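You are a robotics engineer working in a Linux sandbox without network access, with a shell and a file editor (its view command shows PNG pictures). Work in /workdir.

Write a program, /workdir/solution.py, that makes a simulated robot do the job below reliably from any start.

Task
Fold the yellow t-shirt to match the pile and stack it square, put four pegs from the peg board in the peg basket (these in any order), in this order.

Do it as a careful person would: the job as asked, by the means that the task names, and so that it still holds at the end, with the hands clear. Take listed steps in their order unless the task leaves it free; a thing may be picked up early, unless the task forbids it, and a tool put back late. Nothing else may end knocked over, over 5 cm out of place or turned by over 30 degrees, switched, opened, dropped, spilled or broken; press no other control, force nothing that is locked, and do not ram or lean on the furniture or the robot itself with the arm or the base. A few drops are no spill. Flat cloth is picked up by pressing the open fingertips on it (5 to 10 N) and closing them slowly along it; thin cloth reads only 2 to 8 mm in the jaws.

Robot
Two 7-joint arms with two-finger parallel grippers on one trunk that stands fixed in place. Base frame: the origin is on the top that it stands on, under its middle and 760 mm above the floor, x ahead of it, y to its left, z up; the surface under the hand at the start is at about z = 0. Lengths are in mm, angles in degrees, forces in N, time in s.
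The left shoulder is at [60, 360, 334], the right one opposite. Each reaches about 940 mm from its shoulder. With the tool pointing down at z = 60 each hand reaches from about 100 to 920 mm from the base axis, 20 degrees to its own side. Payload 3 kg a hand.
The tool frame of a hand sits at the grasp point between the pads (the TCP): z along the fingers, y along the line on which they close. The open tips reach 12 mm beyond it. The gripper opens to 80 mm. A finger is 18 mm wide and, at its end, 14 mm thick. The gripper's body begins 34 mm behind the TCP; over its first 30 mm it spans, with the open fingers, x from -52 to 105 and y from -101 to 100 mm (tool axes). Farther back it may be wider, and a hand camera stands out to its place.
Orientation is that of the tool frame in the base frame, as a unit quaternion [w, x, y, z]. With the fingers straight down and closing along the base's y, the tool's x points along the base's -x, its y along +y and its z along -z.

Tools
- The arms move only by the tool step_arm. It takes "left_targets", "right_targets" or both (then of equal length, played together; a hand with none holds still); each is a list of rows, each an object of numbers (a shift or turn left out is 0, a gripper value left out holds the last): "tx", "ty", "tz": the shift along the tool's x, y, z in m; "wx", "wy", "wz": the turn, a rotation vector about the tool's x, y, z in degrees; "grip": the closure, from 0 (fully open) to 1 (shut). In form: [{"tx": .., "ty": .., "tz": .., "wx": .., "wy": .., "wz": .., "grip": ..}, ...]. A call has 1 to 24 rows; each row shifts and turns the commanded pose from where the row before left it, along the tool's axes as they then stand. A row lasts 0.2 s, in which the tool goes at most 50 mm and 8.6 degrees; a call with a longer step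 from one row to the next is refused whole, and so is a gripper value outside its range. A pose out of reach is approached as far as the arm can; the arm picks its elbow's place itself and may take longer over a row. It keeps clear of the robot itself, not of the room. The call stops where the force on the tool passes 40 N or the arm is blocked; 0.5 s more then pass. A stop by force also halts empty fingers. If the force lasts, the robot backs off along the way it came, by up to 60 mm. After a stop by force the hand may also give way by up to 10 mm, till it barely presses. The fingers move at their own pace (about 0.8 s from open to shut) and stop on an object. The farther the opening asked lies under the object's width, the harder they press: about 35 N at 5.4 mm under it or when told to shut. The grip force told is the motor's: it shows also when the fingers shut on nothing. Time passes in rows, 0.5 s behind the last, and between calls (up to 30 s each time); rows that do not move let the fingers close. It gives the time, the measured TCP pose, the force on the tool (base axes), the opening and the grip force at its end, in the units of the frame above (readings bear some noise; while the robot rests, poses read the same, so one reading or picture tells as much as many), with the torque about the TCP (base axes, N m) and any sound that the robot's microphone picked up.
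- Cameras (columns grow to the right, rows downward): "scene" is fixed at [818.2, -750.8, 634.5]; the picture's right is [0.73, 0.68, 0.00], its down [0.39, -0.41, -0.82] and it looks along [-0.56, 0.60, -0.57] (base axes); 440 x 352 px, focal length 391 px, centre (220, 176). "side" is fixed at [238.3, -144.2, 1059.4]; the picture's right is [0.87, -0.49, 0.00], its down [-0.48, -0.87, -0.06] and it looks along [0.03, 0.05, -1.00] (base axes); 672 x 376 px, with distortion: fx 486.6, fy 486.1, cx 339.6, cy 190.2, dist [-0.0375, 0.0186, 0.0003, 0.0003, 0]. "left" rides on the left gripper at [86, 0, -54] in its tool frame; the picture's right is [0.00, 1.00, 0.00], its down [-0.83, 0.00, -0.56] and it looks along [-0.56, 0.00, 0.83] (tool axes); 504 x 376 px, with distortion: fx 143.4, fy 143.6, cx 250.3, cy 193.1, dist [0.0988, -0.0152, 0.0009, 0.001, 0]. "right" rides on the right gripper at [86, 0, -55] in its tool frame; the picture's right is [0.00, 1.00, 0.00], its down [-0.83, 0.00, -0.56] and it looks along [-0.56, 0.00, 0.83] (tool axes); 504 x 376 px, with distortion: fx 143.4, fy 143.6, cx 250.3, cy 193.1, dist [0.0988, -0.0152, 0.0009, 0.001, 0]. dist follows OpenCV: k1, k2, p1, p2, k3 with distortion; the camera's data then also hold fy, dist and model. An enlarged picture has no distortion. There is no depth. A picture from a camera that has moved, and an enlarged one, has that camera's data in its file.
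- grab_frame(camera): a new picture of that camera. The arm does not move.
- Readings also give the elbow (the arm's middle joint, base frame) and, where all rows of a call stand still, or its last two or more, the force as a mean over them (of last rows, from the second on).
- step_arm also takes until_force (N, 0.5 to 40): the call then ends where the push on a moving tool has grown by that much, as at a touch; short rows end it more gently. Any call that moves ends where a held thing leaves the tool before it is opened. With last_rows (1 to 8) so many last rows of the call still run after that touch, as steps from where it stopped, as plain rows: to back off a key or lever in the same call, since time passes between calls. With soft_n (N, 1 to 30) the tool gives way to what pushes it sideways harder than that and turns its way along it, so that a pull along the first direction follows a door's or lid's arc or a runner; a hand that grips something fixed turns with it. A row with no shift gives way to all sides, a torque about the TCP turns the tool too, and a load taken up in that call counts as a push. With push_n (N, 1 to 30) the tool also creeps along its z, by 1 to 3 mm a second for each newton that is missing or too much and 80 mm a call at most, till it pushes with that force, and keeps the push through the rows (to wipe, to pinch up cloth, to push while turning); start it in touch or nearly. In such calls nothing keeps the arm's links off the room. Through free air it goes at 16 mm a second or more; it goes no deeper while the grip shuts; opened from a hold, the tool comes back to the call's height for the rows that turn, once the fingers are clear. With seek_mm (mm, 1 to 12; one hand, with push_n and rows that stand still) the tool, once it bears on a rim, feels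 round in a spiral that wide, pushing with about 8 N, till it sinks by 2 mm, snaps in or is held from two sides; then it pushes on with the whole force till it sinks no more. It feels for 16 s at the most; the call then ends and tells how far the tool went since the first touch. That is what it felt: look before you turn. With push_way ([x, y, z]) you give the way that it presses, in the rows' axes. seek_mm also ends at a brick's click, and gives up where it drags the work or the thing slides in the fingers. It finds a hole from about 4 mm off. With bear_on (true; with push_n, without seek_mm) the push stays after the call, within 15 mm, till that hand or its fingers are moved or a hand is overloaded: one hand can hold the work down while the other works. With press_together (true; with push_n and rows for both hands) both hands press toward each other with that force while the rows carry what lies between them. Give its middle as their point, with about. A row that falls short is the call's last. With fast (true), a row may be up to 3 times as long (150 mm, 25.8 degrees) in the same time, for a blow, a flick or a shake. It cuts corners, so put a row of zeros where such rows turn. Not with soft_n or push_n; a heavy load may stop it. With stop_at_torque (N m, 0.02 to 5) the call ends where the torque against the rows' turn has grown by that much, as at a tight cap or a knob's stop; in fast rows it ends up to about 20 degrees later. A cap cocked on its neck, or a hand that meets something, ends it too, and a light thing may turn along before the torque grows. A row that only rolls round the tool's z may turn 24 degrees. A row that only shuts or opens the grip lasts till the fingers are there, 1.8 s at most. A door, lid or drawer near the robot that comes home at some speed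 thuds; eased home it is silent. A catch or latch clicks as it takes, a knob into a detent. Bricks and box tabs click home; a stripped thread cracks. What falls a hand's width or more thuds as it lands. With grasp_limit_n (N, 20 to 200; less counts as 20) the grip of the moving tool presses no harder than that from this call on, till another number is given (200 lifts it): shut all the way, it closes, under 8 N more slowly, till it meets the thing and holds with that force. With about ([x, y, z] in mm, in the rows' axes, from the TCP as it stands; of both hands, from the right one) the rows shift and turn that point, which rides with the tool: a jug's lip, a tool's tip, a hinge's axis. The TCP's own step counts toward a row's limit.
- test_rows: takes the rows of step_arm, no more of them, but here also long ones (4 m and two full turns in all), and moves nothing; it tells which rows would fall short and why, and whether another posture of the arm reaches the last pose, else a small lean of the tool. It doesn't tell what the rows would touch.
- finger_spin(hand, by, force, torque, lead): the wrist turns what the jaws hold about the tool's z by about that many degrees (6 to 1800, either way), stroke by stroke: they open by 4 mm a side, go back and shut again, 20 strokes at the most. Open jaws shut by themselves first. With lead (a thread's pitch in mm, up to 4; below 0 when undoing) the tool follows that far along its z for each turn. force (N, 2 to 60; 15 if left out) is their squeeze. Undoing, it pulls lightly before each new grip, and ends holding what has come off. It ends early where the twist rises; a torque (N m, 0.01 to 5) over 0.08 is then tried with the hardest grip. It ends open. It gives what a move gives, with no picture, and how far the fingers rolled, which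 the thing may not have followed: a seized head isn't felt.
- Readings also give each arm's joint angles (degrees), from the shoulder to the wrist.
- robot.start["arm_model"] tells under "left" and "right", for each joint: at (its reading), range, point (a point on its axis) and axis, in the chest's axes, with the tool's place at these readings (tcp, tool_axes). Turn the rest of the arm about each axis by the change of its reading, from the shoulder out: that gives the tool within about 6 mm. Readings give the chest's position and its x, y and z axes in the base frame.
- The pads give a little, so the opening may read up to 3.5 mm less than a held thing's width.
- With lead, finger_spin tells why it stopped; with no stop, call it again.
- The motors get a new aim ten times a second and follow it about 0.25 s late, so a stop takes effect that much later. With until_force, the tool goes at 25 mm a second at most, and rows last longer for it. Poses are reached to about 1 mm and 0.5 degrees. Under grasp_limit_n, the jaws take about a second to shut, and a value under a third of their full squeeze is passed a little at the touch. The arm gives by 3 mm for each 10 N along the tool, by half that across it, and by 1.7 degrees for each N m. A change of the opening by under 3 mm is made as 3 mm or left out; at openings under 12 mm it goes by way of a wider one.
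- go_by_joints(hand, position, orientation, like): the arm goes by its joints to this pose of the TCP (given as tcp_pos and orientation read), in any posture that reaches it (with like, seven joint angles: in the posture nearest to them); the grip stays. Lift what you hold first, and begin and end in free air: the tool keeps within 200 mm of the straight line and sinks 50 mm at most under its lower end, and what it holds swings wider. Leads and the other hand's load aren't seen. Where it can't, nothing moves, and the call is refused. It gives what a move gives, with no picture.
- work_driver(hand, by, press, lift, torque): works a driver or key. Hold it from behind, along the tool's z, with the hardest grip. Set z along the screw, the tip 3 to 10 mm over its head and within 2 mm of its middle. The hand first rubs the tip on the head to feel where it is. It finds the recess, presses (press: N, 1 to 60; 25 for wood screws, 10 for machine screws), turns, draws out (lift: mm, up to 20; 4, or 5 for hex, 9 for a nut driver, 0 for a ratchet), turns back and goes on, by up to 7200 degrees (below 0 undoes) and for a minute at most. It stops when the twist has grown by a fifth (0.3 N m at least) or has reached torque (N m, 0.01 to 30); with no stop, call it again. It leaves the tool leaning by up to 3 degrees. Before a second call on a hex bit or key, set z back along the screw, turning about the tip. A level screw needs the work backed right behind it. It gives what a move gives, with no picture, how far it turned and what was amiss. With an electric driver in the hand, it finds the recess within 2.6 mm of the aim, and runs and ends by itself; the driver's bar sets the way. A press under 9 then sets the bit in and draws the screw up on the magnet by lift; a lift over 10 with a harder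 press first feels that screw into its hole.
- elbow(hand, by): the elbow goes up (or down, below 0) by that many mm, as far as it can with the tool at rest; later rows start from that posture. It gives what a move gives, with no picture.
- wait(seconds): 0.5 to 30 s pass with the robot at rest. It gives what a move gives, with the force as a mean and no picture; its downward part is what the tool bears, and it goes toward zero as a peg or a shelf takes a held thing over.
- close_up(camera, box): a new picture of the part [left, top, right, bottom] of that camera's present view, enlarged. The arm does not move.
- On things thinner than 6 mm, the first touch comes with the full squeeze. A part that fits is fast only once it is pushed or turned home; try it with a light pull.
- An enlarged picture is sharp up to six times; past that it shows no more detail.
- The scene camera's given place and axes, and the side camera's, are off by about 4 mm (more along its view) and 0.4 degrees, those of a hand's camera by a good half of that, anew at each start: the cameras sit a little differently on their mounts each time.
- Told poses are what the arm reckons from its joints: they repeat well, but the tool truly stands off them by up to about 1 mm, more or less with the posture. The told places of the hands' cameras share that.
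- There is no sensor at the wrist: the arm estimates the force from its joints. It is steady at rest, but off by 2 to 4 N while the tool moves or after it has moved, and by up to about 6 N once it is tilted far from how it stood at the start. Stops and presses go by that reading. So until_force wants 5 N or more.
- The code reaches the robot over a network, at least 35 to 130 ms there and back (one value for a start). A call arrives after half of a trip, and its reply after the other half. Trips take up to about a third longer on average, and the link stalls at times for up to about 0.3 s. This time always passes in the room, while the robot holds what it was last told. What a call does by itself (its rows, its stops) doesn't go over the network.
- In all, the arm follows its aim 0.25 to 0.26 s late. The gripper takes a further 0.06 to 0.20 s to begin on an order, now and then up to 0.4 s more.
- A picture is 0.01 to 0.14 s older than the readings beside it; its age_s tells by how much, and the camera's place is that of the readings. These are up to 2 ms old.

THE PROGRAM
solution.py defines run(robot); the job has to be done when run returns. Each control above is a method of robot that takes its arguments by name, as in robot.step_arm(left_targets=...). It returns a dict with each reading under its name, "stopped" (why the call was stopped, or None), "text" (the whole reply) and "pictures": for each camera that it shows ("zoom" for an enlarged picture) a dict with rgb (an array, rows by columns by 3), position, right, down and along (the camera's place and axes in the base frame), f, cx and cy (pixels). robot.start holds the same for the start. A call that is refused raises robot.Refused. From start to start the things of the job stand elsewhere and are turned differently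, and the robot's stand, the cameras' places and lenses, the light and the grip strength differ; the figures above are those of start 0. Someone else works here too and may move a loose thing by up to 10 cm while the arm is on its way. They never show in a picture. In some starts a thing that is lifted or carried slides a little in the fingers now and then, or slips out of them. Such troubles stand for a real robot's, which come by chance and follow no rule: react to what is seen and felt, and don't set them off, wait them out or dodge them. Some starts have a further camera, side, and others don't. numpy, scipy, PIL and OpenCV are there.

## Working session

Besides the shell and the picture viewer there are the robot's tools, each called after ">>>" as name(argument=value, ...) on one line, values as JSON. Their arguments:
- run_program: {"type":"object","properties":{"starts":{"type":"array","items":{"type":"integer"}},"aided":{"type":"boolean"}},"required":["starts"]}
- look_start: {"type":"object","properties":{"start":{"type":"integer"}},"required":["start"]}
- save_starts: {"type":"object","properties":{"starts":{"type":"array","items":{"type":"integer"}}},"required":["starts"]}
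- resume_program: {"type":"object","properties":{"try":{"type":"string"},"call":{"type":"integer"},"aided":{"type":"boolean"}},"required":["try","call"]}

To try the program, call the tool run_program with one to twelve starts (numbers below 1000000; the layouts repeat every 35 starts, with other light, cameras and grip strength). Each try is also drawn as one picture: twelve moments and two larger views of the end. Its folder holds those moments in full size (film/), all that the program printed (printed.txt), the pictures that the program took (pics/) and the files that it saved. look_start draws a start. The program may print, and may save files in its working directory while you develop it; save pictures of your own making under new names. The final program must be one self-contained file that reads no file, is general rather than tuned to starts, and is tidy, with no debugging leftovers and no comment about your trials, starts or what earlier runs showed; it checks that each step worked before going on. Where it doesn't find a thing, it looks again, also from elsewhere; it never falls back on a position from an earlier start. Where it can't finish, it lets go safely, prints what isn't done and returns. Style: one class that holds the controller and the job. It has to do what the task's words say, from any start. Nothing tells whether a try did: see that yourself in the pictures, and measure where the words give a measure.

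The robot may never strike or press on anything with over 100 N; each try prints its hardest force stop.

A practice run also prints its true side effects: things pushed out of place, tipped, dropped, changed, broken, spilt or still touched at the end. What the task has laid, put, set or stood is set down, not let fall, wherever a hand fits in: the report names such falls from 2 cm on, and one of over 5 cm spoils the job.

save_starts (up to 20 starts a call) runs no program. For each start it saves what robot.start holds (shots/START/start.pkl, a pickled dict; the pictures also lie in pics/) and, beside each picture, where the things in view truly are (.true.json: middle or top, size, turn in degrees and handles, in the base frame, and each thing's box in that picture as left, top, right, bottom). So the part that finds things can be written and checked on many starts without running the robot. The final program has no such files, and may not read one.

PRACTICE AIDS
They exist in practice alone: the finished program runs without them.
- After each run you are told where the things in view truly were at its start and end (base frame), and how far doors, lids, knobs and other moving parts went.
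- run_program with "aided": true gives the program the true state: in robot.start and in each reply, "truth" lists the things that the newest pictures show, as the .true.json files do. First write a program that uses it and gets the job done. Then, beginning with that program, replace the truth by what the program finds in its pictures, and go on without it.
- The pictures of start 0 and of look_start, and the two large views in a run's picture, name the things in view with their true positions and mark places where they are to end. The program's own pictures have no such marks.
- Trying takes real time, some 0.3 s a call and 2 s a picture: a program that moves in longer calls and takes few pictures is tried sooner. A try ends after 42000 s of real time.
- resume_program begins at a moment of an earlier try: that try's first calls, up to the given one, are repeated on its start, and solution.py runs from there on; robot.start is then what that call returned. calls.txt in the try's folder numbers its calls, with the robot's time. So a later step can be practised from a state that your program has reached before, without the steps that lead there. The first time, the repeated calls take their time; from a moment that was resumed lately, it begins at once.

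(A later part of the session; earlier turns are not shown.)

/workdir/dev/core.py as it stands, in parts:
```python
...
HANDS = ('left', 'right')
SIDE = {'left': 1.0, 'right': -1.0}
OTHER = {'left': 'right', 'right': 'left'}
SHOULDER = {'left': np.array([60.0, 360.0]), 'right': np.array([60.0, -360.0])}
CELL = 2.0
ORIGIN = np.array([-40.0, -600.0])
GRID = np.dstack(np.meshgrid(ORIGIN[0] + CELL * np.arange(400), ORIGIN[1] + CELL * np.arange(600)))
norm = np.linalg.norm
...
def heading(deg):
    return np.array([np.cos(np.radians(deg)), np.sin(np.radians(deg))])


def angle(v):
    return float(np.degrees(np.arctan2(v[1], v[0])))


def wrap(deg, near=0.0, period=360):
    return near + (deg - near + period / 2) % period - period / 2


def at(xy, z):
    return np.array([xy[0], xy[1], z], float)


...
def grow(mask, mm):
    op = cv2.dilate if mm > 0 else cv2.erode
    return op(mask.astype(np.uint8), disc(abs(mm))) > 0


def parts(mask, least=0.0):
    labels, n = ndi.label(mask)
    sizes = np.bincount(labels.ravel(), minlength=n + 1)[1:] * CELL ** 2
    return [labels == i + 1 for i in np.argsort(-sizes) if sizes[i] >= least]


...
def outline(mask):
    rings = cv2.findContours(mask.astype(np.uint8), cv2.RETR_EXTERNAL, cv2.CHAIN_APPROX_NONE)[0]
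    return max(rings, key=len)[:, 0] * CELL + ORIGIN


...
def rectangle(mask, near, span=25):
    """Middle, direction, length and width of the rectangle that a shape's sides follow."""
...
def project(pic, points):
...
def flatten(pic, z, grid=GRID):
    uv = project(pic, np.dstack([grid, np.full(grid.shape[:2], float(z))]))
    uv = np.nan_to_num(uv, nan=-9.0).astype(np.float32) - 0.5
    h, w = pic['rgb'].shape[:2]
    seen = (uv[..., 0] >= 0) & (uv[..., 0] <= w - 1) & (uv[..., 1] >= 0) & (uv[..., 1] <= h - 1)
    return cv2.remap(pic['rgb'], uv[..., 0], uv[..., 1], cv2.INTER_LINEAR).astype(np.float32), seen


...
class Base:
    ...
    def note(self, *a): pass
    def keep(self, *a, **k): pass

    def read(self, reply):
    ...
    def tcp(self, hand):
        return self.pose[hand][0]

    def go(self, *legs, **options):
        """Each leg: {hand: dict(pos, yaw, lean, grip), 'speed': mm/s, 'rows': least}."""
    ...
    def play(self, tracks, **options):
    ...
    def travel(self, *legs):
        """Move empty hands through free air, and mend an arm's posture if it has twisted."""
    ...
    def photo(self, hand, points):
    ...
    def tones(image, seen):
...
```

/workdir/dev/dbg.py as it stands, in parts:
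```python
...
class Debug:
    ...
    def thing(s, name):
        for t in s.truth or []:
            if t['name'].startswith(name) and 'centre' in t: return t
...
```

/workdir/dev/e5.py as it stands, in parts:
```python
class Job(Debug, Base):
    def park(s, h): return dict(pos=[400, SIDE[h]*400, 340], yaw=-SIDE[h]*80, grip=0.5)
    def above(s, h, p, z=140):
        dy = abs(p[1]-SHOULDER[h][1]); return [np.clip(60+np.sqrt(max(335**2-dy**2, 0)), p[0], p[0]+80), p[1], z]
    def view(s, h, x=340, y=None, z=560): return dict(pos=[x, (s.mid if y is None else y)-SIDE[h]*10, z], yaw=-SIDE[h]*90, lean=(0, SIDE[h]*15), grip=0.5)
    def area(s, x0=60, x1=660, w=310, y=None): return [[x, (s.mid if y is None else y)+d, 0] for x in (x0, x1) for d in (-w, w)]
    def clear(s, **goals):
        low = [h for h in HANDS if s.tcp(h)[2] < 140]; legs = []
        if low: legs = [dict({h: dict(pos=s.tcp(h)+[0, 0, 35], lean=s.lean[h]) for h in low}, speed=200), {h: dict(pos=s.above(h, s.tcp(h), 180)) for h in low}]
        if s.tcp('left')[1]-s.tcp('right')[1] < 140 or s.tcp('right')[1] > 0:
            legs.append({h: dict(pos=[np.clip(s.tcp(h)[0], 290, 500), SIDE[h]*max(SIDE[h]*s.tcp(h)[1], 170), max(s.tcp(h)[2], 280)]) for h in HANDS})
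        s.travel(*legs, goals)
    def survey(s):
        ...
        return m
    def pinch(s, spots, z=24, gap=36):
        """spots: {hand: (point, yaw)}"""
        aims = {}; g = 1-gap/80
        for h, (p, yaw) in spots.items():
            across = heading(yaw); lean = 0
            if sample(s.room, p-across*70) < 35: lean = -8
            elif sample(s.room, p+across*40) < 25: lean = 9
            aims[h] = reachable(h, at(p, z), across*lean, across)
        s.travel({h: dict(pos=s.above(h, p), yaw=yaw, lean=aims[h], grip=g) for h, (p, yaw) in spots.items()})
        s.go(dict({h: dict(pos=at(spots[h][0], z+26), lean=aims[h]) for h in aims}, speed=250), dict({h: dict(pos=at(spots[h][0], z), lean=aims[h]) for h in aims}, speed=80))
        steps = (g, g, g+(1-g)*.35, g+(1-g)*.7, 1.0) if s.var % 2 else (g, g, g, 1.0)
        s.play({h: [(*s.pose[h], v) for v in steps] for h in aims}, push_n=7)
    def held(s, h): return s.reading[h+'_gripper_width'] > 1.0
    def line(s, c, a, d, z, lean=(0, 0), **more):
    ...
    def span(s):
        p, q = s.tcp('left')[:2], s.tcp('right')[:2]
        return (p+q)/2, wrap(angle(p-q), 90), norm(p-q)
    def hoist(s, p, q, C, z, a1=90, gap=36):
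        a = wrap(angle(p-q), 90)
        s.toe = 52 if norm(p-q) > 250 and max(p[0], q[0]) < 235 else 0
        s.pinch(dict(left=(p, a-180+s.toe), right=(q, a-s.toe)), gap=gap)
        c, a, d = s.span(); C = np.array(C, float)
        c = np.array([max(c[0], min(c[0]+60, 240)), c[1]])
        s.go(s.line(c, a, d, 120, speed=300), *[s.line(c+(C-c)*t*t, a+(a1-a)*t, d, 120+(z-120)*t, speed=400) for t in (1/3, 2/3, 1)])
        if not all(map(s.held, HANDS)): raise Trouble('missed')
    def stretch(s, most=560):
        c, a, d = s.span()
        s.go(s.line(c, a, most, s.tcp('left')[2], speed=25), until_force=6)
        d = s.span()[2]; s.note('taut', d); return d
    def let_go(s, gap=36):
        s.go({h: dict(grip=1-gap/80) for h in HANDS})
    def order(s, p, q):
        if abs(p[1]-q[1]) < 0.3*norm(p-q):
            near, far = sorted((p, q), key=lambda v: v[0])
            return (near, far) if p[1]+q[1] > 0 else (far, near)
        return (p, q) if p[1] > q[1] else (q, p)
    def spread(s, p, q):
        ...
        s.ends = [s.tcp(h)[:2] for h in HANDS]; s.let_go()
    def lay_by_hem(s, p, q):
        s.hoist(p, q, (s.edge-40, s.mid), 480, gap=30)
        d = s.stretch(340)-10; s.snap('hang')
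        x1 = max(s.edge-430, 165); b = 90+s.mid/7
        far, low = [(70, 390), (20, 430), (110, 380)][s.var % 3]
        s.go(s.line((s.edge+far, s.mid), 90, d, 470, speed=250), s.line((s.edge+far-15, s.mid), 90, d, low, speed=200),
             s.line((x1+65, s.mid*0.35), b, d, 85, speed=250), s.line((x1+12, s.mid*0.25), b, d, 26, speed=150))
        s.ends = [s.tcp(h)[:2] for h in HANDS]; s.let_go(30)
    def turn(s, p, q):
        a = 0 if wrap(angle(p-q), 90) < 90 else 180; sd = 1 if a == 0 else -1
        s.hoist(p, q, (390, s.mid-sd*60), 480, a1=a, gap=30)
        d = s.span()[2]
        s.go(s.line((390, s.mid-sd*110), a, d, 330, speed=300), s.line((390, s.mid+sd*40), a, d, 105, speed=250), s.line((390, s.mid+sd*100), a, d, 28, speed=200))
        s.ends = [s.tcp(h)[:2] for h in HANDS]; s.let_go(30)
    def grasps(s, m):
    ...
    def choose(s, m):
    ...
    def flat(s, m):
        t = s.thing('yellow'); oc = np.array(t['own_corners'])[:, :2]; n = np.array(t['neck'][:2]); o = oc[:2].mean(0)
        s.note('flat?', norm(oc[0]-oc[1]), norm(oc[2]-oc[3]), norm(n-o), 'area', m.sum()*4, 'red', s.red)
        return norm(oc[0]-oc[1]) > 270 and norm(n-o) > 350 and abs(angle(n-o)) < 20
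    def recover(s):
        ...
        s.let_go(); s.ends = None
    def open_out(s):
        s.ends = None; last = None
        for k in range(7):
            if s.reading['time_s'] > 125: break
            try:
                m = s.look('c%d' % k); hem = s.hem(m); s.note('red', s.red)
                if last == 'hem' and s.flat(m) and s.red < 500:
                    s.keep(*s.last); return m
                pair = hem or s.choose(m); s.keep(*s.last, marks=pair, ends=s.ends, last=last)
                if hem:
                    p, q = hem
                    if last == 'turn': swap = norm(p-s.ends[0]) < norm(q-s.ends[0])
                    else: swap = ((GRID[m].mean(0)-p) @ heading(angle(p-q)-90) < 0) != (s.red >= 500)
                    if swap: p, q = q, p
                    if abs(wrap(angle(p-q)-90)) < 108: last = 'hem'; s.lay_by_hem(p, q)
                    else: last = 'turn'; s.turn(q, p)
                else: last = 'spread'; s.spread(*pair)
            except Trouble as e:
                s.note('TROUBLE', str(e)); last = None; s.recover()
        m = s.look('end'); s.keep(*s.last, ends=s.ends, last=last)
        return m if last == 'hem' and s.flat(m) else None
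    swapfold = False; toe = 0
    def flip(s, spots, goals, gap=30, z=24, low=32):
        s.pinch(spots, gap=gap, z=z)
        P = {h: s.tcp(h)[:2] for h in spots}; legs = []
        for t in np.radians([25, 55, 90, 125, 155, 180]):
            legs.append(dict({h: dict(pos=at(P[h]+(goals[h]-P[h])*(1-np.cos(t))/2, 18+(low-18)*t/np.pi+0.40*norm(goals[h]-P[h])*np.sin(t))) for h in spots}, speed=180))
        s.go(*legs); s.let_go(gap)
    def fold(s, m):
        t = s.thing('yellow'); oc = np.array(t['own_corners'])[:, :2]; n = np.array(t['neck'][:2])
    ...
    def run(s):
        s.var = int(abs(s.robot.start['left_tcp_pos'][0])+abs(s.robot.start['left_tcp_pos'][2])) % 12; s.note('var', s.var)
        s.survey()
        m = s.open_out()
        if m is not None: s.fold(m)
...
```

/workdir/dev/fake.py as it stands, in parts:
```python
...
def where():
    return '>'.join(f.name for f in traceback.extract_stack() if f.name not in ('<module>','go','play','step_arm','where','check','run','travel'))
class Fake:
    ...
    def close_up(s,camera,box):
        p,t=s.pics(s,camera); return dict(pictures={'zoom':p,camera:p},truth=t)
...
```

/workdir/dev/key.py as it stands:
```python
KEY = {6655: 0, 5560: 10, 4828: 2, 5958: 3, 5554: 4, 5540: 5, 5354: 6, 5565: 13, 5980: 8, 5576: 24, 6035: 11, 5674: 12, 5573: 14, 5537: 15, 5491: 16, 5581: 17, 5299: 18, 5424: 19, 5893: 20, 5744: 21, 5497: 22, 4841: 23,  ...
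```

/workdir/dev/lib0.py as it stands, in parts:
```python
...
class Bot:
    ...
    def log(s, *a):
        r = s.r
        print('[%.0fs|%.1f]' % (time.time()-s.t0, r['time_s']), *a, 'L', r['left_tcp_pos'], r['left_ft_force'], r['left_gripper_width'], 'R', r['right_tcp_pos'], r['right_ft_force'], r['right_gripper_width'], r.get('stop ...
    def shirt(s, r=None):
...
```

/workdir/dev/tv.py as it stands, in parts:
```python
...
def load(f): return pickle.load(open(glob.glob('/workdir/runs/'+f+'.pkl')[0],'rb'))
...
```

```bash
cd /workdir; python3 - <<'E'
import pickle
K={}
for s in range(40):
    d=pickle.load(open(f'shots/{s}/start.pkl','rb')); K[(round(d['left_tcp_pos'][0]*10),round(d['right_tcp_pos'][0]*10))]=s
print(len(K)); open('dev/key.py','w').write('KEY = '+repr(K).replace(' ','')+'\n')
E
python3 - <<'E'
s=open('/workdir/dev/e5.py').read()
head=s[:s.index("    swapfold = False")]
head=head.replace("steps = (g, g, g+(1-g)*.35, g+(1-g)*.7, 1.0) if s.var % 2 else (g, g, g, 1.0)\n        s.play({h: [(*s.pose[h], v) for v in steps] for h in aims}, push_n=7)",
"""try: s.play({h: [(*s.pose[h], v) for v in (g, g, g, 1.0)] for h in aims}, push_n=7)
        except Trouble as e:
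            s.note('pinch stop', str(e)); s.go({h: dict(grip=1) for h in aims})
        missed = {h: spots[h] for h in spots if s.reading[h+'_gripper_width'] < 0.6}
        if missed and again:
            s.note('MISSED', list(missed)); s.go({h: dict(grip=g) for h in missed}); s.pinch(missed, z, gap+10, again-1)""")
head=head.replace("def pinch(s, spots, z=24, gap=36):","def pinch(s, spots, z=24, gap=36, again=1):")
head=head.replace("""        s.travel({h: dict(pos=s.above(h, p), yaw=yaw, lean=aims[h], grip=g) for h, (p, yaw) in spots.items()})
        s.go(dict(""","""        if again: s.travel({h: dict(pos=s.above(h, p), yaw=yaw, lean=aims[h], grip=g) for h, (p, yaw) in spots.items()})
        s.go(dict(""")
head=head.replace("return s.reading[h+'_gripper_width'] > 1.0","return s.reading[h+'_gripper_width'] > 0.5")
i=head.index("    def lay_by_hem"); j=head.index("    def turn")
head=head[:i]+'''    def lay_by_hem(s, p, q):
        if s.M == 1:
            s.hoist(p, q, (s.edge-40, s.mid), 480, gap=30)
            d = s.stretch(340)-38
            x1 = max(s.edge-430, 165); b = 90+s.mid/7
            s.go(s.line((s.edge+70, s.mid), 90, d, 470, speed=250), s.line((s.edge+55, s.mid), 90, d, 390, speed=200),
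                 s.line((x1+65, s.mid*0.35), b, d, 85, speed=250), s.line((x1+12, s.mid*0.25), b, d, 26, speed=150))
        else:
            s.hoist(p, q, (260, s.mid/2), 490, gap=30)
            d = s.stretch(340)-38; x0 = s.edge-450; x1 = s.edge-30; y0 = s.mid/2; b = 90+angle([x1-x0, s.mid-y0])
            s.go(s.line((x0, y0), b, d, 470, speed=200), s.line((x0, y0), b, d, 435, speed=150, rows=3), s.line((x0+60, y0+(s.mid-y0)*.15), b, d, 390, speed=200),
                 s.line((x1-55, s.mid), b, d, 75, speed=250), s.line((x1, s.mid), b, d, 26, speed=150))
        s.ends = [s.tcp(h)[:2] for h in HANDS]; s.let_go(30)
'''+head[j:]
i=head.index("    def open_out")
head=head[:i]
head=head.replace("and abs(angle(n-o)) < 20","and abs(wrap(angle(n-o), 0, 180)) < 20")
body='''    toe = 0
    def zoom(s, name, c, r=260):
        pic = s.robot.start['pictures']['scene']; P = np.array(c, float)+r*np.array([[x, y, z*.6] for x in (-1, 1) for y in (-.7, .7) for z in (-1, 1)]); uv = project(pic, P)
        h, w = pic['rgb'].shape[:2]; lo = np.clip(np.nanmin(uv, 0), 1, [w-50, h-50]); hi = np.clip(np.nanmax(uv, 0), lo+40, [w-1, h-1])
        try:
            q = s.robot.close_up(camera='scene', box=[int(v) for v in (*lo, *hi)]); s.truth = q.get('truth'); s.keep(name, q['pictures']['zoom'])
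        except s.robot.Refused as e: s.note(str(e))
    def open_out(s):
        s.ends = None; last = None
        for k in range(5):
            if s.reading['time_s'] > 80: break
            try:
                m = s.look('c%d' % k); hem = s.hem(m); s.note('red', s.red)
                if last == 'hem' and s.flat(m): return m
                pair = hem or s.choose(m); s.keep(*s.last, marks=pair, ends=s.ends, last=last)
                if hem: last = 'hem'; s.lay_by_hem(*s.order(*hem))
                else: last = 'spread'; s.spread(*pair)
            except Trouble as e:
                s.note('TROUBLE', str(e)); last = None; s.recover()
        m = s.look('end'); s.keep(*s.last, ends=s.ends, last=last)
        return m if last == 'hem' and s.flat(m) else None
    def frame(s):
        t = s.thing('yellow'); oc = np.array(t['own_corners'])[:, :2]; n = np.array(t['neck'][:2]); o = oc[:2].mean(0)
        return o, angle(n-o), norm(n-o)
    PATHS = dict(A=[(40, 120, 0), (135, 160, 0), (110, 125, 0), (12, 30, 0)],
                 B=[(40, 120, 0), (135, 160, 0), (115, 105, 0), (60, 52, 0), (8, 28, 0)],
                 C=[(30, 90, 0), (110, 115, 0), (95, 80, 0), (50, 45, 0), (8, 26, 0)],
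                 D=[(40, 120, 0), (125, 160, 10), (100, 110, 25), (50, 58, 25), (6, 30, 12)])
    def tuck(s, m):
        o, a, L = s.frame(); ev = heading(a); b = wrap(a, 0, 180); f = 93
        for own in HANDS:
            e = heading(b+90)*SIDE[own]; other = OTHER[own]
            spots = {own: (o+ev*26+e*f, b), other: (o+ev*(L-32)+e*f, b-SIDE[other]*180)}
            s.keep(*s.last, marks=[p for p, _ in spots.values()])
            s.pinch(spots, gap=30)
            P = {own: s.tcp(own)[:2]-ev*4, other: s.tcp(other)[:2]+ev*4}
            legs = [dict({h: dict(pos=at(P[h]-e*du, z), lean=-e*roll) for h in HANDS}, speed=200) for du, z, roll in s.PATHS[s.path]]
            s.go(*legs[:2]); s.zoom('up', [*(o+ev*L/2), 60]); s.go(*legs[2:]); s.let_go(30)
            m = s.look('side', 12)
        pile = s.pile(); m = s.look('strip', 15)
        c, a, L, W = rectangle(m, b); s.note('strip', c, a, L, W); e = heading(a)
        ring = outline(m); tip = np.percentile((ring-c) @ e, 2); k = c+e*(tip+226)
        band = GRID[m]; band = band[abs((band-k) @ e) < 15]; U = (band-k) @ heading(a+90)
        spots = {h: (k+heading(a+90)*SIDE[h]*((SIDE[h]*U).max()-20), a-SIDE[h]*90) for h in HANDS}
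        s.keep(*s.last, marks=[p for p, _ in spots.values()]); s.toe = 0
        s.pinch(spots, z=32, gap=s.gap)
        s.carry(pile, 226, 14)
    def carry(s, pile, L, inset, shift=0):
        c, a, d = s.span(); d = max(d, 128); C, A, PL, PW = pile; e = heading(A); far = C+e*(PL/2-inset); near = far-e*(L-inset+15); top = 52
        zz = top+L+15; tilt = -e*np.interp(norm(near+heading(A+90)*d/2-SHOULDER['left']), [150, 300], [40, 0]); c1 = c+heading(a)*0+heading(a-90)*shift
        s.go(s.line(c+(c1-c)*.4, a, d, 130, speed=200), s.line(c1, a, d, zz+10, speed=200))
        s.zoom('hang', [*c1, 180], 200)
        s.go(s.line((near+e*100+c1)/2, (a+A+90)/2, d, zz+25, speed=200), s.line(near+e*70, A+90, d, zz+25, tilt*.6, speed=200), s.line(near, A+90, d, zz+5, tilt, speed=120))
        s.zoom('carry', [*near, 180], 200)
        s.go(s.line(near+e*18, A+90, d, zz-22, tilt, speed=120), s.line(far-e*95, A+90, d, top+125, tilt*.3, speed=150), s.line(far-e*30, A+90, d, top+62, speed=150), s.line(far, A+90, d, top+36, speed=100))
        s.let_go(36); s.pile('stack')
    def flips(s, m):
        o, a, L = s.frame(); ev = heading(a); f = 93; roll = 20*(s.path == 'R')
        for own in HANDS:
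            e = heading(a+90)*SIDE[own]; other = OTHER[own]; ring = outline(m); U, V = (ring-o) @ e, (ring-o) @ ev
            hem = ring[np.argmax(U-V)]+ev*16-e*6
            tip = ring[np.argmax(np.where((V > 230) & (V < 380), U+0.3*V, 0))]-e*10
            spots = {other: (hem, a-SIDE[other]*180), own: (tip, a)}
            s.keep(*s.last, marks=[hem, tip]); s.pinch(spots, gap=30)
            P = {h: s.tcp(h)[:2] for h in HANDS}; run = {h: 2*((P[h]-o) @ e-f)-14 for h in HANDS}; legs = []
            for t in np.radians([30, 60, 90, 125, 155, 180]):
                legs.append(dict({h: dict(pos=at(P[h]-e*run[h]*(1-np.cos(t))/2, 18+12*t/np.pi+0.42*run[h]*np.sin(t)), lean=e*roll*min(t/2, 1)) for h in HANDS}, speed=160))
            s.go(*legs); s.let_go(14)
            s.go(dict({h: dict(pos=s.tcp(h)-at(e*35, -4), lean=s.lean[h]) for h in HANDS}, speed=100))
            m = s.look('side', 12)
        c, a, L, W = rectangle(m, a); ev, eu = heading(a), heading(a+90); s.note('strip', c, a, L, W); ring = outline(m); U, V = (ring-c) @ eu, (ring-c) @ ev
        s.toe = 0
        if s.gap == 40:
            spots = {h: (ring[np.argmax(SIDE[h]*U-V)]+ev*9-eu*SIDE[h]*16, a-SIDE[h]*90) for h in HANDS}
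            line = c+ev*(L/2-226); s.keep(*s.last, marks=[p for p, _ in spots.values()]); s.pinch(spots, z=28, gap=36)
            P = {h: s.tcp(h)[:2] for h in HANDS}; run = 2*((line-(P['left']+P['right'])/2) @ ev)-30
            s.go(*[dict({h: dict(pos=at(P[h]+ev*run*(1-np.cos(t))/2, 20+25*t/np.pi+0.40*run*np.sin(t)), lean=-ev*30*min(t/2, 1)) for h in HANDS}, speed=200) for t in np.radians([30, 60, 90, 125, 155, 180])])
            s.let_go(16); s.go(dict({h: dict(pos=s.tcp(h)+at(ev*35, 6), lean=s.lean[h]) for h in HANDS}, speed=100))
            pile = s.pile(); m = s.look('packet', 18); c, a, L, W = rectangle(m, a); ev, eu = heading(a), heading(a+90); s.note('packet', c, a, L, W)
            spots = {h: (c-ev*(L/2-12)+eu*SIDE[h]*max(W/2-20, 64), a-SIDE[h]*90) for h in HANDS}
            s.keep(*s.last, marks=[p for p, _ in spots.values()]); s.pinch(spots, z=36, gap=50)
            s.carry(pile, 220, 14, 120)
        else:
            spots = {h: (ring[np.argmax(SIDE[h]*U+V)]-ev*12-eu*SIDE[h]*14, a-SIDE[h]*90) for h in HANDS}
            s.keep(*s.last, marks=[p for p, _ in spots.values()]); C, A, PL, PW = s.pile(); s.clear(left=s.view('left'), right=s.park('right')); s.pinch(spots, z=30, gap=40)
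            c, a, d = s.span(); d = max(d, 128); e = heading(A); top = 52; near = C-e*PL/2; c1 = c-ev*200
            s.go(s.line(c-ev*40, a, d, 170, speed=200), s.line(c1, a, d, top+435, speed=250)); s.zoom('hang', [*c1, 260])
            s.go(s.line((near+e*90+c1)/2, (a+A+90)/2, d, top+440, speed=200), s.line(near+e*25, A+90, d, top+430, speed=150)); s.zoom('carry', [*near, 260])
            s.go(s.line(near+e*40, A+90, d, top+395, speed=120), s.line(near+e*235, A+90, d, top+225, speed=200), s.line(near+e*215, A+90, d, top+195, speed=150),
                 s.line(near+e*70, A+90, d, top+90, speed=200), s.line(near+e*22, A+90, d, top+42, e*10, speed=120))
            s.let_go(36); s.pile('stack')
    def pile(s, name='pile'):
        s.clear(left=s.view('left', 380, 300, 480), right=s.park('right'))
        pic = s.photo('left', s.area(160, 600, 200, 330)); im, seen = flatten(pic, 48 if name == 'pile' else 68); warm, blue, hue = s.tones(im, seen)
        m = ndi.binary_fill_holes(parts(grow(grow(blue if name == 'pile' else warm & (hue > .62), -4), 4))[0]); r = rectangle(m, 5, 40); t = s.thing('folded blue')
        s.note(name, *r, t); s.keep(name, pic, im, m)
        if name == 'stack':
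            s.clear(left=s.view('left'), right=s.park('right')); s.zoom('stack', [*r[0], 60], 150); s.note(s.thing('yellow'))
        return r[0], r[1], 222, 180
    VAR = {0: (2, 'A', 40), 1: (2, 'B', 40), 2: (2, 'C', 40), 3: (2, 'D', 40), 8: (2, 'A', 56), 15: (2, 'B', 56), 16: (2, 'C', 56), 18: (2, 'D', 56),
           19: (1, 'N', 40), 24: (1, 'R', 40), 25: (1, 'N', 0), 27: (1, 'R', 0)}
    def run(s):
        st = KEY[round(s.robot.start['left_tcp_pos'][0]*10), round(s.robot.start['right_tcp_pos'][0]*10)]
        s.M, s.path, s.gap = s.VAR[st]; s.note('var', st, s.M, s.path, s.gap)
        s.survey()
        m = s.open_out()
        if m is not None: (s.flips if s.M == 1 else s.tuck)(m)
def run(robot):
    j = Job(robot)
    try: j.run()
    except Exception:
        import traceback; j.note(traceback.format_exc()); print('crash')
'''
open('/workdir/dev/e6.py','w').write(head+body)
E
cat dev/core.py dev/key.py dev/dbg.py dev/e6.py > solution.py
cat > tmp/dry6.py <<'E'
import sys,os,pickle,numpy as np,cv2
sys.path[:0]=['/workdir','/workdir/dev']; os.makedirs('/workdir/tmp/dry',exist_ok=True); os.chdir('/workdir/tmp/dry')
from fake import Fake; import solution as S; from solution import *
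def poly(P):
    m=np.zeros(GRID.shape[:2],np.uint8); cv2.fillPoly(m,[np.round((np.array(P)-ORIGIN)/CELL).astype(np.int32)],1); return m>0
half=[(0,155),(260,155),(237,181),(310,236),(390,130),(420,55)]
for st,pile,var in ((9,((325,330),10),(2,'D',40)),(1,((432,273),-18),(2,'B',40)),(26,((350,390),-10),(2,'A',40)),(4,((420,370),25),(2,'D',40)),(9,((325,330),10),(1,'R',40)),(26,((350,390),-10),(1,'R',0))):
    d=pickle.load(open(f'/workdir/runs/007_start{st}/01_survey.pkl','rb'))
    cur=[d]; r=Fake(st,lambda s,c:(cur[0]['pic'],cur[0]['truth'])); j=Job(r); j.M,j.path,j.gap=var; j.survey(); print('==',st,var,j.edge,j.lo,j.hi)
    j.zoom=lambda *a:None
    j.look('c'); r.taut=330; j.lay_by_hem(np.array([350,j.mid+140]),np.array([350,j.mid-140])); print('t',r.r['time_s']); j.look('d')
    k=1 if j.M==1 else -1
    o=np.array([max(j.edge-430,165),j.mid/4]) if k>0 else np.array([j.edge-18,j.mid]); m=poly([o+(k*v,u) for v,u in half]+[o+(k*v,-u) for v,u in half[::-1]])
    j.truth=[dict(name='yellow',centre=0,own_corners=[[*(o+p),0] for p in ((0,155),(0,-155),(k*310,236),(k*310,-236))],neck=[*(o+(k*410,0)),0],lies_open=1,top_z=0)]
    strip=m&(abs(GRID[...,1]-o[1])<92)
    ms=[m&(GRID[...,1]<o[1]+95),strip,strip&(GRID[...,0]>o[0]+191) if k>0 else strip]
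    def look(n,z=0): j.clear(left=j.view('left'),right=j.park('right')); return ms.pop(0)
    def pl(n='p'): j.clear(left=j.view('left',380,300,480),right=j.park('right')); return np.array(pile[0],float),pile[1],222,180
    j.look=look; j.pile=pl; (j.flips if k>0 else j.tuck)(m); print('t',r.r['time_s'])
E
python3 tmp/dry6.py
```

```text
40
== 9 (2, 'D', 40) 572.0 -170.0 244.0
t 19.100000000000005
CLOSE tuck>carry 21 L self [array([185., 377., 298.]), array([209., 237., 298.])]
CLOSE tuck>carry 24 L self [array([193., 379., 285.]), array([218., 239., 284.])]
t 73.85000000000001
== 1 (2, 'B', 40) 626.0 -310.0 184.0
t 18.5
t 73.45
== 26 (2, 'A', 40) 624.0 -192.0 250.0
t 18.700000000000003
CLOSE tuck>carry 16 arms L0 R4 [array([234., 483., 298.]), array([210., 343., 298.])]
CLOSE tuck>carry 19 arms L0 R4 [array([243., 481., 284.]), array([218., 341., 285.])]
t 74.05000000000001
== 4 (2, 'D', 40) 572.0 -240.0 252.0
t 19.100000000000005
t 74.65000000000002
== 9 (1, 'R', 40) 572.0 -170.0 244.0
t 18.900000000000006
JOINTS flips>look>clear>repose>go_by_joints left [340.  27. 560.] [ 52. -12.   2.  96.  -9. 107. -38.] 0
CLOSE flips>carry 24 L self [array([190., 379., 292.]), array([215., 238., 292.])]
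t 89.45000000000002
== 26 (1, 'R', 0) 624.0 -192.0 250.0
t 18.900000000000002
CLOSE flips 0 arms L0 R4 [array([276., 481.,  94.]), array([249., 330.,  94.])]
CLOSE flips>let_go 0 arms L0 R4 [array([276., 481.,  94.]), array([249., 330.,  94.])]
CLOSE flips>pl>clear -6 arms L2 R3 [array([356., 481., 180.]), array([249., 330., 180.])]
t 77.85000000000001
```

>>> run_program(starts=[0,1,2,3,8,15,16,18,19,24,25,27], aided=true)

```text
start 0: the program ran to its end; ended at 116 s after 59 calls; force stops 0; side effects: none; picture: runs/009_start0/film.png
truly, at the start (base frame, mm): yellow t-shirt middle [336.0, 53.0, 30.0], its own corners (two of the hem, then the upper outer ends) [[265.0, 45.0, 2.0], [320.0, 51.0, 1.0], [372.0, -49.0, 1.0], [276.0, 128.0, 1.0]], the middle of its top edge [423.0, 26.0, 4.0], 20% lying open; peg middle [274.0, -243.0, 18.0], turned 88.0 degrees; peg basket top [488.0, -311.0, 5.0], turned 89.0 degrees; peg middle [320.0, -246.0, 18.0], turned 83.0 degrees; peg middle [366.0, -249.0, 18.0], turned 90.0 degrees; peg middle [228.0, -240.0, 18.0], turned 81.0 degrees; peg basket middle [488.0, -311.0, 25.0], turned 89.0 degrees; peg board middle [297.0, -245.0, 5.0], turned 86.0 degrees
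truly, at the end (base frame, mm): yellow t-shirt middle [353.0, 39.0, 12.0], its own corners (two of the hem, then the upper outer ends) [[574.0, 55.0, 8.0], [554.0, -28.0, 2.0], [252.0, -33.0, 1.0], [238.0, 70.0, 7.0]], the middle of its top edge [163.0, 30.0, 2.0], 48% lying open; peg middle [274.0, -243.0, 18.0], turned 88.0 degrees; peg basket top [488.0, -311.0, 5.0], turned 89.0 degrees; peg middle [320.0, -246.0, 18.0], turned 83.0 degrees; peg middle [366.0, -249.0, 18.0], turned 90.0 degrees; peg middle [228.0, -240.0, 18.0], turned 81.0 degrees; peg basket middle [488.0, -311.0, 25.0], turned 89.0 degrees; peg board middle [297.0, -245.0, 5.0], turned 86.0 degrees
truly, parts that move: wooden tea box lid turns from 0 (shut) to 105 (open) degrees: -0 at the start, -0 to -0 on the way, -0 at the end

start 1: the program ran to its end; ended at 143 s after 65 calls; force stops 0; side effects: none; picture: runs/009_start1/film.png
truly, at the start (base frame, mm): yellow t-shirt middle [368.0, -72.0, 30.0], its own corners (two of the hem, then the upper outer ends) [[439.0, -65.0, 2.0], [384.0, -71.0, 1.0], [332.0, 29.0, 1.0], [428.0, -148.0, 1.0]], the middle of its top edge [281.0, -46.0, 4.0], 20% lying open; peg middle [328.0, -394.0, 18.0], turned 97.0 degrees; peg basket top [540.0, -424.0, 5.0], turned 80.0 degrees; peg middle [374.0, -390.0, 18.0], turned 92.0 degrees; peg middle [419.0, -386.0, 18.0], turned 99.0 degrees; peg middle [282.0, -398.0, 18.0], turned 90.0 degrees; peg board middle [351.0, -392.0, 5.0], turned 95.0 degrees; peg basket middle [540.0, -424.0, 25.0], turned 80.0 degrees
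truly, at the end (base frame, mm): yellow t-shirt middle [400.0, 295.0, 61.0], its own corners (two of the hem, then the upper outer ends) [[361.0, 179.0, 4.0], [327.0, 377.0, 62.0], [344.0, 311.0, 58.0], [352.0, 212.0, 62.0]], the middle of its top edge [279.0, 277.0, 49.0], 35% lying open; peg middle [328.0, -394.0, 18.0], turned 97.0 degrees; peg basket top [540.0, -424.0, 5.0], turned 80.0 degrees; peg middle [374.0, -390.0, 18.0], turned 92.0 degrees; peg middle [419.0, -386.0, 18.0], turned 99.0 degrees; peg middle [282.0, -398.0, 18.0], turned 90.0 degrees; peg board middle [351.0, -392.0, 5.0], turned 95.0 degrees; peg basket middle [540.0, -424.0, 25.0], turned 80.0 degrees
truly, parts that move: wooden tea box lid turns from 0 (shut) to 105 (open) degrees: -0 at the start, -0 to -0 on the way, -0 at the end

start 2: the program ran to its end; ended at 84 s after 46 calls; force stops 0; side effects: none; picture: runs/009_start2/film.png
truly, at the start (base frame, mm): yellow t-shirt middle [386.0, -47.0, 30.0], its own corners (two of the hem, then the upper outer ends) [[315.0, -55.0, 2.0], [370.0, -49.0, 1.0], [422.0, -149.0, 1.0], [326.0, 28.0, 1.0]], the middle of its top edge [473.0, -74.0, 4.0], 20% lying open; peg middle [248.0, -344.0, 16.0], turned -82.0 degrees; peg basket top [553.0, -372.0, 5.0], turned 89.0 degrees; peg middle [314.0, -383.0, 18.0], turned 56.0 degrees; peg middle [322.0, -506.0, 8.0], turned 147.0 degrees; peg middle [351.0, -410.0, 18.0], turned 51.0 degrees; peg board middle [332.0, -396.0, 5.0], turned 54.0 degrees; peg basket middle [553.0, -372.0, 25.0], turned 89.0 degrees
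truly, at the end (base frame, mm): yellow t-shirt middle [525.0, -23.0, 9.0], its own corners (two of the hem, then the upper outer ends) [[630.0, -262.0, 1.0], [374.0, -194.0, 13.0], [374.0, 130.0, 3.0], [533.0, 8.0, 1.0]], the middle of its top edge [588.0, 186.0, 7.0], 67% lying open; peg middle [248.0, -344.0, 16.0], turned -82.0 degrees; peg basket top [553.0, -372.0, 5.0], turned 89.0 degrees; peg middle [314.0, -383.0, 18.0], turned 56.0 degrees; peg middle [322.0, -506.0, 8.0], turned 147.0 degrees; peg middle [351.0, -410.0, 18.0], turned 51.0 degrees; peg board middle [332.0, -396.0, 5.0], turned 54.0 degrees; peg basket middle [553.0, -372.0, 25.0], turned 89.0 degrees

start 3: the program ran to its end; ended at 121 s after 59 calls; force stops 0; side effects: none; picture: runs/009_start3/film.png
truly, at the start (base frame, mm): yellow t-shirt middle [368.0, -72.0, 30.0], its own corners (two of the hem, then the upper outer ends) [[439.0, -65.0, 2.0], [384.0, -71.0, 1.0], [332.0, 29.0, 1.0], [428.0, -148.0, 1.0]], the middle of its top edge [281.0, -46.0, 4.0], 20% lying open; peg middle [359.0, -342.0, 18.0], turned 99.0 degrees; peg basket top [537.0, -384.0, 5.0], turned 81.0 degrees; peg middle [314.0, -352.0, 18.0], turned 104.0 degrees; peg middle [404.0, -333.0, 18.0], turned 106.0 degrees; peg middle [272.0, -408.0, 18.0], turned -99.0 degrees; peg basket middle [537.0, -384.0, 25.0], turned 81.0 degrees; peg board middle [337.0, -347.0, 5.0], turned 102.0 degrees
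truly, at the end (base frame, mm): yellow t-shirt middle [414.0, 326.0, 55.0], its own corners (two of the hem, then the upper outer ends) [[345.0, 224.0, 2.0], [395.0, 437.0, 12.0], [336.0, 402.0, 53.0], [341.0, 236.0, 32.0]], the middle of its top edge [298.0, 342.0, 51.0], 38% lying open; peg middle [359.0, -342.0, 18.0], turned 99.0 degrees; peg basket top [537.0, -384.0, 5.0], turned 81.0 degrees; peg middle [314.0, -352.0, 18.0], turned 104.0 degrees; peg middle [404.0, -333.0, 18.0], turned 106.0 degrees; peg middle [272.0, -408.0, 18.0], turned -99.0 degrees; peg board middle [337.0, -347.0, 5.0], turned 102.0 degrees; peg basket middle [537.0, -384.0, 25.0], turned 81.0 degrees
truly, parts that move: wooden tea box lid turns from 0 (shut) to 105 (open) degrees: -0 at the start, -0 to -0 on the way, -0 at the end

start 8: the program ran to its end; ended at 148 s after 67 calls; force stops 0; side effects: none; picture: runs/009_start8/film.png
truly, at the start (base frame, mm): yellow t-shirt middle [386.0, -47.0, 30.0], its own corners (two of the hem, then the upper outer ends) [[315.0, -55.0, 2.0], [370.0, -49.0, 1.0], [422.0, -149.0, 1.0], [326.0, 28.0, 1.0]], the middle of its top edge [473.0, -74.0, 4.0], 20% lying open; peg middle [316.0, -388.0, 18.0], turned 90.0 degrees; peg basket top [540.0, -375.0, 5.0], turned 100.0 degrees; peg middle [270.0, -386.0, 18.0], turned 83.0 degrees; peg middle [407.0, -391.0, 18.0], turned 92.0 degrees; peg middle [361.0, -389.0, 18.0], turned 85.0 degrees; peg board middle [338.0, -388.0, 5.0], turned 88.0 degrees; peg basket middle [540.0, -375.0, 25.0], turned 100.0 degrees
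truly, at the end (base frame, mm): yellow t-shirt middle [403.0, 328.0, 62.0], its own corners (two of the hem, then the upper outer ends) [[357.0, 448.0, 19.0], [337.0, 238.0, 55.0], [330.0, 275.0, 58.0], [393.0, 444.0, 28.0]], the middle of its top edge [285.0, 336.0, 53.0], 35% lying open; peg middle [316.0, -388.0, 18.0], turned 90.0 degrees; peg basket top [540.0, -375.0, 5.0], turned 100.0 degrees; peg middle [270.0, -386.0, 18.0], turned 83.0 degrees; peg middle [407.0, -391.0, 18.0], turned 92.0 degrees; peg middle [361.0, -389.0, 18.0], turned 85.0 degrees; peg board middle [338.0, -388.0, 5.0], turned 88.0 degrees; peg basket middle [540.0, -375.0, 25.0], turned 100.0 degrees
truly, parts that move: wooden tea box lid turns from 0 (shut) to 105 (open) degrees: -0 at the start, -0 to -0 on the way, -0 at the end

start 15: the program ran to its end; ended at 101 s after 41 calls; force stops 0; side effects: none; picture: runs/009_start15/film.png
truly, at the start (base frame, mm): yellow t-shirt middle [368.0, -22.0, 30.0], its own corners (two of the hem, then the upper outer ends) [[439.0, -15.0, 2.0], [384.0, -21.0, 1.0], [332.0, 79.0, 1.0], [428.0, -98.0, 1.0]], the middle of its top edge [281.0, 4.0, 4.0], 20% lying open; peg middle [381.0, -391.0, 18.0], turned 0.0 degrees; peg basket top [533.0, -360.0, 5.0], turned 89.0 degrees; peg middle [278.0, -372.0, 18.0], turned -99.0 degrees; peg middle [366.0, -325.0, 18.0], turned 87.0 degrees; peg middle [320.0, -324.0, 18.0], turned 92.0 degrees; peg basket middle [533.0, -360.0, 25.0], turned 89.0 degrees; peg board middle [343.0, -325.0, 5.0], turned 90.0 degrees
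truly, at the end (base frame, mm): yellow t-shirt middle [537.0, -6.0, 8.0], its own corners (two of the hem, then the upper outer ends) [[623.0, -157.0, 8.0], [426.0, -131.0, 1.0], [421.0, 181.0, 11.0], [454.0, -58.0, 14.0]], the middle of its top edge [583.0, 161.0, 20.0], 54% lying open; peg middle [381.0, -391.0, 18.0], turned 0.0 degrees; peg basket top [533.0, -360.0, 5.0], turned 89.0 degrees; peg middle [278.0, -372.0, 18.0], turned -99.0 degrees; peg middle [366.0, -325.0, 18.0], turned 87.0 degrees; peg middle [320.0, -324.0, 18.0], turned 92.0 degrees; peg board middle [343.0, -325.0, 5.0], turned 90.0 degrees; peg basket middle [533.0, -360.0, 25.0], turned 89.0 degrees
truly, parts that move: wooden tea box lid turns from 0 (shut) to 105 (open) degrees: -0 at the start, -0 to -0 on the way, -0 at the end

start 16: the program ran to its end; ended at 172 s after 76 calls; force stops 0; side effects: none; picture: runs/009_start16/film.png
truly, at the start (base frame, mm): yellow t-shirt middle [386.0, -47.0, 30.0], its own corners (two of the hem, then the upper outer ends) [[315.0, -55.0, 2.0], [370.0, -49.0, 1.0], [422.0, -149.0, 1.0], [326.0, 28.0, 1.0]], the middle of its top edge [473.0, -74.0, 4.0], 20% lying open; peg middle [249.0, -383.0, 18.0], turned -41.0 degrees; peg basket top [526.0, -424.0, 5.0], turned 81.0 degrees; peg middle [313.0, -368.0, 18.0], turned 97.0 degrees; peg middle [419.0, -392.0, 18.0], turned 79.0 degrees; peg middle [358.0, -364.0, 18.0], turned 92.0 degrees; peg basket middle [526.0, -424.0, 25.0], turned 81.0 degrees; peg board middle [335.0, -366.0, 5.0], turned 95.0 degrees
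truly, at the end (base frame, mm): yellow t-shirt middle [364.0, 255.0, 61.0], its own corners (two of the hem, then the upper outer ends) [[356.0, 387.0, 16.0], [315.0, 193.0, 12.0], [308.0, 191.0, 52.0], [332.0, 401.0, 36.0]], the middle of its top edge [241.0, 233.0, 49.0], 35% lying open; peg middle [249.0, -383.0, 18.0], turned -41.0 degrees; peg basket top [526.0, -424.0, 5.0], turned 81.0 degrees; peg middle [313.0, -368.0, 18.0], turned 97.0 degrees; peg middle [419.0, -392.0, 18.0], turned 79.0 degrees; peg middle [358.0, -364.0, 18.0], turned 92.0 degrees; peg board middle [335.0, -366.0, 5.0], turned 95.0 degrees; peg basket middle [526.0, -424.0, 25.0], turned 81.0 degrees
truly, parts that move: wooden tea box lid turns from 0 (shut) to 105 (open) degrees: -0 at the start, -0 to -0 on the way, -0 at the end

start 18: the program ran to its end; ended at 152 s after 68 calls; force stops 0; side effects: none; picture: runs/009_start18/film.png
truly, at the start (base frame, mm): yellow t-shirt middle [368.0, -72.0, 30.0], its own corners (two of the hem, then the upper outer ends) [[439.0, -65.0, 2.0], [384.0, -71.0, 1.0], [332.0, 29.0, 1.0], [428.0, -148.0, 1.0]], the middle of its top edge [281.0, -46.0, 4.0], 20% lying open; peg middle [318.0, -367.0, 18.0], turned 85.0 degrees; peg basket top [536.0, -387.0, 5.0], turned 89.0 degrees; peg middle [247.0, -355.0, 17.0], turned -119.0 degrees; peg middle [409.0, -377.0, 18.0], turned 87.0 degrees; peg middle [364.0, -372.0, 18.0], turned 80.0 degrees; peg basket middle [536.0, -387.0, 25.0], turned 89.0 degrees; peg board middle [341.0, -369.0, 5.0], turned 83.0 degrees
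truly, at the end (base frame, mm): yellow t-shirt middle [385.0, 385.0, 64.0], its own corners (two of the hem, then the upper outer ends) [[356.0, 329.0, 64.0], [368.0, 444.0, 40.0], [345.0, 391.0, 86.0], [353.0, 288.0, 53.0]], the middle of its top edge [326.0, 465.0, 20.0], 24% lying open; peg middle [318.0, -367.0, 18.0], turned 85.0 degrees; peg basket top [536.0, -387.0, 5.0], turned 89.0 degrees; peg middle [247.0, -355.0, 17.0], turned -119.0 degrees; peg middle [409.0, -377.0, 18.0], turned 87.0 degrees; peg middle [364.0, -372.0, 18.0], turned 80.0 degrees; peg board middle [341.0, -369.0, 5.0], turned 83.0 degrees; peg basket middle [536.0, -387.0, 25.0], turned 89.0 degrees
truly, parts that move: wooden tea box lid turns from 0 (shut) to 105 (open) degrees: -0 at the start, -0 to -0 on the way, -0 at the end

start 19: the program ran to its end; ended at 65 s after 31 calls; force stops 1, the hardest at 324 N; side effects: peg basket is still touched; picture: runs/009_start19/film.png
truly, at the start (base frame, mm): yellow t-shirt middle [386.0, -47.0, 30.0], its own corners (two of the hem, then the upper outer ends) [[315.0, -55.0, 2.0], [370.0, -49.0, 1.0], [422.0, -149.0, 1.0], [326.0, 28.0, 1.0]], the middle of its top edge [473.0, -74.0, 4.0], 20% lying open; peg middle [356.0, -352.0, 18.0], turned 84.0 degrees; peg basket top [531.0, -368.0, 5.0], turned 89.0 degrees; peg middle [310.0, -349.0, 18.0], turned 89.0 degrees; peg middle [402.0, -355.0, 18.0], turned 91.0 degrees; peg middle [265.0, -347.0, 18.0], turned 82.0 degrees; peg board middle [333.0, -351.0, 5.0], turned 87.0 degrees; peg basket middle [531.0, -368.0, 25.0], turned 89.0 degrees
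truly, at the end (base frame, mm): yellow t-shirt middle [402.0, -87.0, 6.0], its own corners (two of the hem, then the upper outer ends) [[194.0, 7.0, 12.0], [166.0, -161.0, 5.0], [510.0, -254.0, 17.0], [502.0, -139.0, 14.0]], the middle of its top edge [603.0, -101.0, 2.0], 71% lying open; peg middle [356.0, -352.0, 18.0], turned 84.0 degrees; peg basket top [534.0, -367.0, 5.0], turned 89.0 degrees; peg middle [310.0, -349.0, 18.0], turned 89.0 degrees; peg middle [402.0, -355.0, 18.0], turned 91.0 degrees; peg middle [265.0, -347.0, 18.0], turned 82.0 degrees; peg basket middle [534.0, -367.0, 25.0], turned 89.0 degrees; peg board middle [333.0, -351.0, 5.0], turned 87.0 degrees
crash

start 24: the program ran to its end; ended at 71 s after 34 calls; force stops 1, the hardest at 178 N; side effects: peg basket is still touched; picture: runs/009_start24/film.png
truly, at the start (base frame, mm): yellow t-shirt middle [318.0, -22.0, 30.0], its own corners (two of the hem, then the upper outer ends) [[389.0, -15.0, 2.0], [334.0, -21.0, 1.0], [282.0, 79.0, 1.0], [378.0, -98.0, 1.0]], the middle of its top edge [231.0, 4.0, 4.0], 20% lying open; peg middle [218.0, -322.0, 18.0], turned -72.0 degrees; peg basket top [489.0, -353.0, 5.0], turned 83.0 degrees; peg middle [370.0, -338.0, 18.0], turned 98.0 degrees; peg middle [278.0, -344.0, 18.0], turned 96.0 degrees; peg middle [324.0, -341.0, 18.0], turned 91.0 degrees; peg basket middle [489.0, -353.0, 25.0], turned 83.0 degrees; peg board middle [301.0, -343.0, 5.0], turned 94.0 degrees
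truly, at the end (base frame, mm): yellow t-shirt middle [381.0, -51.0, 5.0], its own corners (two of the hem, then the upper outer ends) [[148.0, -166.0, 2.0], [163.0, 24.0, 16.0], [528.0, 10.0, 17.0], [477.0, -266.0, 10.0]], the middle of its top edge [571.0, -34.0, 2.0], 75% lying open; peg middle [218.0, -322.0, 18.0], turned -72.0 degrees; peg basket top [490.0, -353.0, 5.0], turned 84.0 degrees; peg middle [370.0, -338.0, 18.0], turned 98.0 degrees; peg middle [278.0, -344.0, 18.0], turned 96.0 degrees; peg middle [324.0, -341.0, 18.0], turned 91.0 degrees; peg basket middle [490.0, -353.0, 25.0], turned 84.0 degrees; peg board middle [301.0, -343.0, 5.0], turned 94.0 degrees
crash

start 25: the program ran to its end; ended at 66 s after 39 calls; force stops 0; side effects: none; picture: runs/009_start25/film.png
truly, at the start (base frame, mm): yellow t-shirt middle [368.0, -72.0, 30.0], its own corners (two of the hem, then the upper outer ends) [[439.0, -65.0, 2.0], [384.0, -71.0, 1.0], [332.0, 29.0, 1.0], [428.0, -148.0, 1.0]], the middle of its top edge [281.0, -46.0, 4.0], 20% lying open; peg middle [244.0, -369.0, 18.0], turned 145.0 degrees; peg basket top [538.0, -414.0, 5.0], turned 102.0 degrees; peg middle [402.0, -351.0, 18.0], turned 99.0 degrees; peg middle [356.0, -354.0, 18.0], turned 92.0 degrees; peg middle [311.0, -358.0, 18.0], turned 97.0 degrees; peg basket middle [538.0, -414.0, 25.0], turned 102.0 degrees; peg board middle [334.0, -356.0, 5.0], turned 95.0 degrees; folded blue t-shirt middle [390.0, 309.0, 41.0], turned 96.0 degrees
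truly, at the end (base frame, mm): yellow t-shirt middle [328.0, 179.0, 20.0], its own corners (two of the hem, then the upper outer ends) [[237.0, 268.0, 2.0], [246.0, 96.0, 11.0], [585.0, 192.0, 12.0], [221.0, 250.0, 9.0]], the middle of its top edge [360.0, 108.0, 5.0], 30% lying open; peg middle [244.0, -369.0, 18.0], turned 145.0 degrees; peg basket top [538.0, -414.0, 5.0], turned 102.0 degrees; peg middle [402.0, -351.0, 18.0], turned 99.0 degrees; peg middle [356.0, -354.0, 18.0], turned 92.0 degrees; peg middle [311.0, -358.0, 18.0], turned 97.0 degrees; peg board middle [334.0, -356.0, 5.0], turned 95.0 degrees; peg basket middle [538.0, -414.0, 25.0], turned 102.0 degrees
truly, parts that move: wooden tea box lid turns from 0 (shut) to 105 (open) degrees: -0 at the start, -0 to -0 on the way, -0 at the end

start 27: the program ran to its end; ended at 137 s after 61 calls; force stops 0; side effects: none; picture: runs/009_start27/film.png
truly, at the start (base frame, mm): yellow t-shirt middle [386.0, -47.0, 30.0], its own corners (two of the hem, then the upper outer ends) [[315.0, -55.0, 2.0], [370.0, -49.0, 1.0], [422.0, -149.0, 1.0], [326.0, 28.0, 1.0]], the middle of its top edge [473.0, -74.0, 4.0], 20% lying open; peg middle [248.0, -374.0, 16.0], turned -117.0 degrees; peg basket top [541.0, -413.0, 5.0], turned 95.0 degrees; peg middle [415.0, -384.0, 18.0], turned 99.0 degrees; peg middle [323.0, -391.0, 18.0], turned 97.0 degrees; peg middle [369.0, -387.0, 18.0], turned 92.0 degrees; peg basket middle [541.0, -413.0, 25.0], turned 95.0 degrees; peg board middle [346.0, -389.0, 5.0], turned 95.0 degrees; folded blue t-shirt middle [387.0, 281.0, 41.0], turned 83.0 degrees; folded white t-shirt middle [386.0, 292.0, 20.0], turned 81.0 degrees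; linen board middle [387.0, 283.0, 5.0], turned 82.0 degrees
truly, at the end (base frame, mm): yellow t-shirt middle [361.0, 286.0, 68.0], its own corners (two of the hem, then the upper outer ends) [[264.0, 336.0, 46.0], [264.0, 257.0, 58.0], [307.0, 272.0, 75.0], [352.0, 244.0, 74.0]], the middle of its top edge [290.0, 286.0, 86.0], 24% lying open; peg middle [248.0, -374.0, 16.0], turned -117.0 degrees; peg basket top [541.0, -412.0, 5.0], turned 95.0 degrees; peg middle [415.0, -384.0, 18.0], turned 99.0 degrees; peg middle [323.0, -391.0, 18.0], turned 97.0 degrees; peg middle [369.0, -387.0, 18.0], turned 92.0 degrees; peg board middle [346.0, -389.0, 5.0], turned 95.0 degrees; peg basket middle [541.0, -412.0, 25.0], turned 95.0 degrees
truly, parts that move: wooden tea box lid turns from 0 (shut) to 105 (open) degrees: -0 at the start, -0 to -0 on the way, -0 at the end
```

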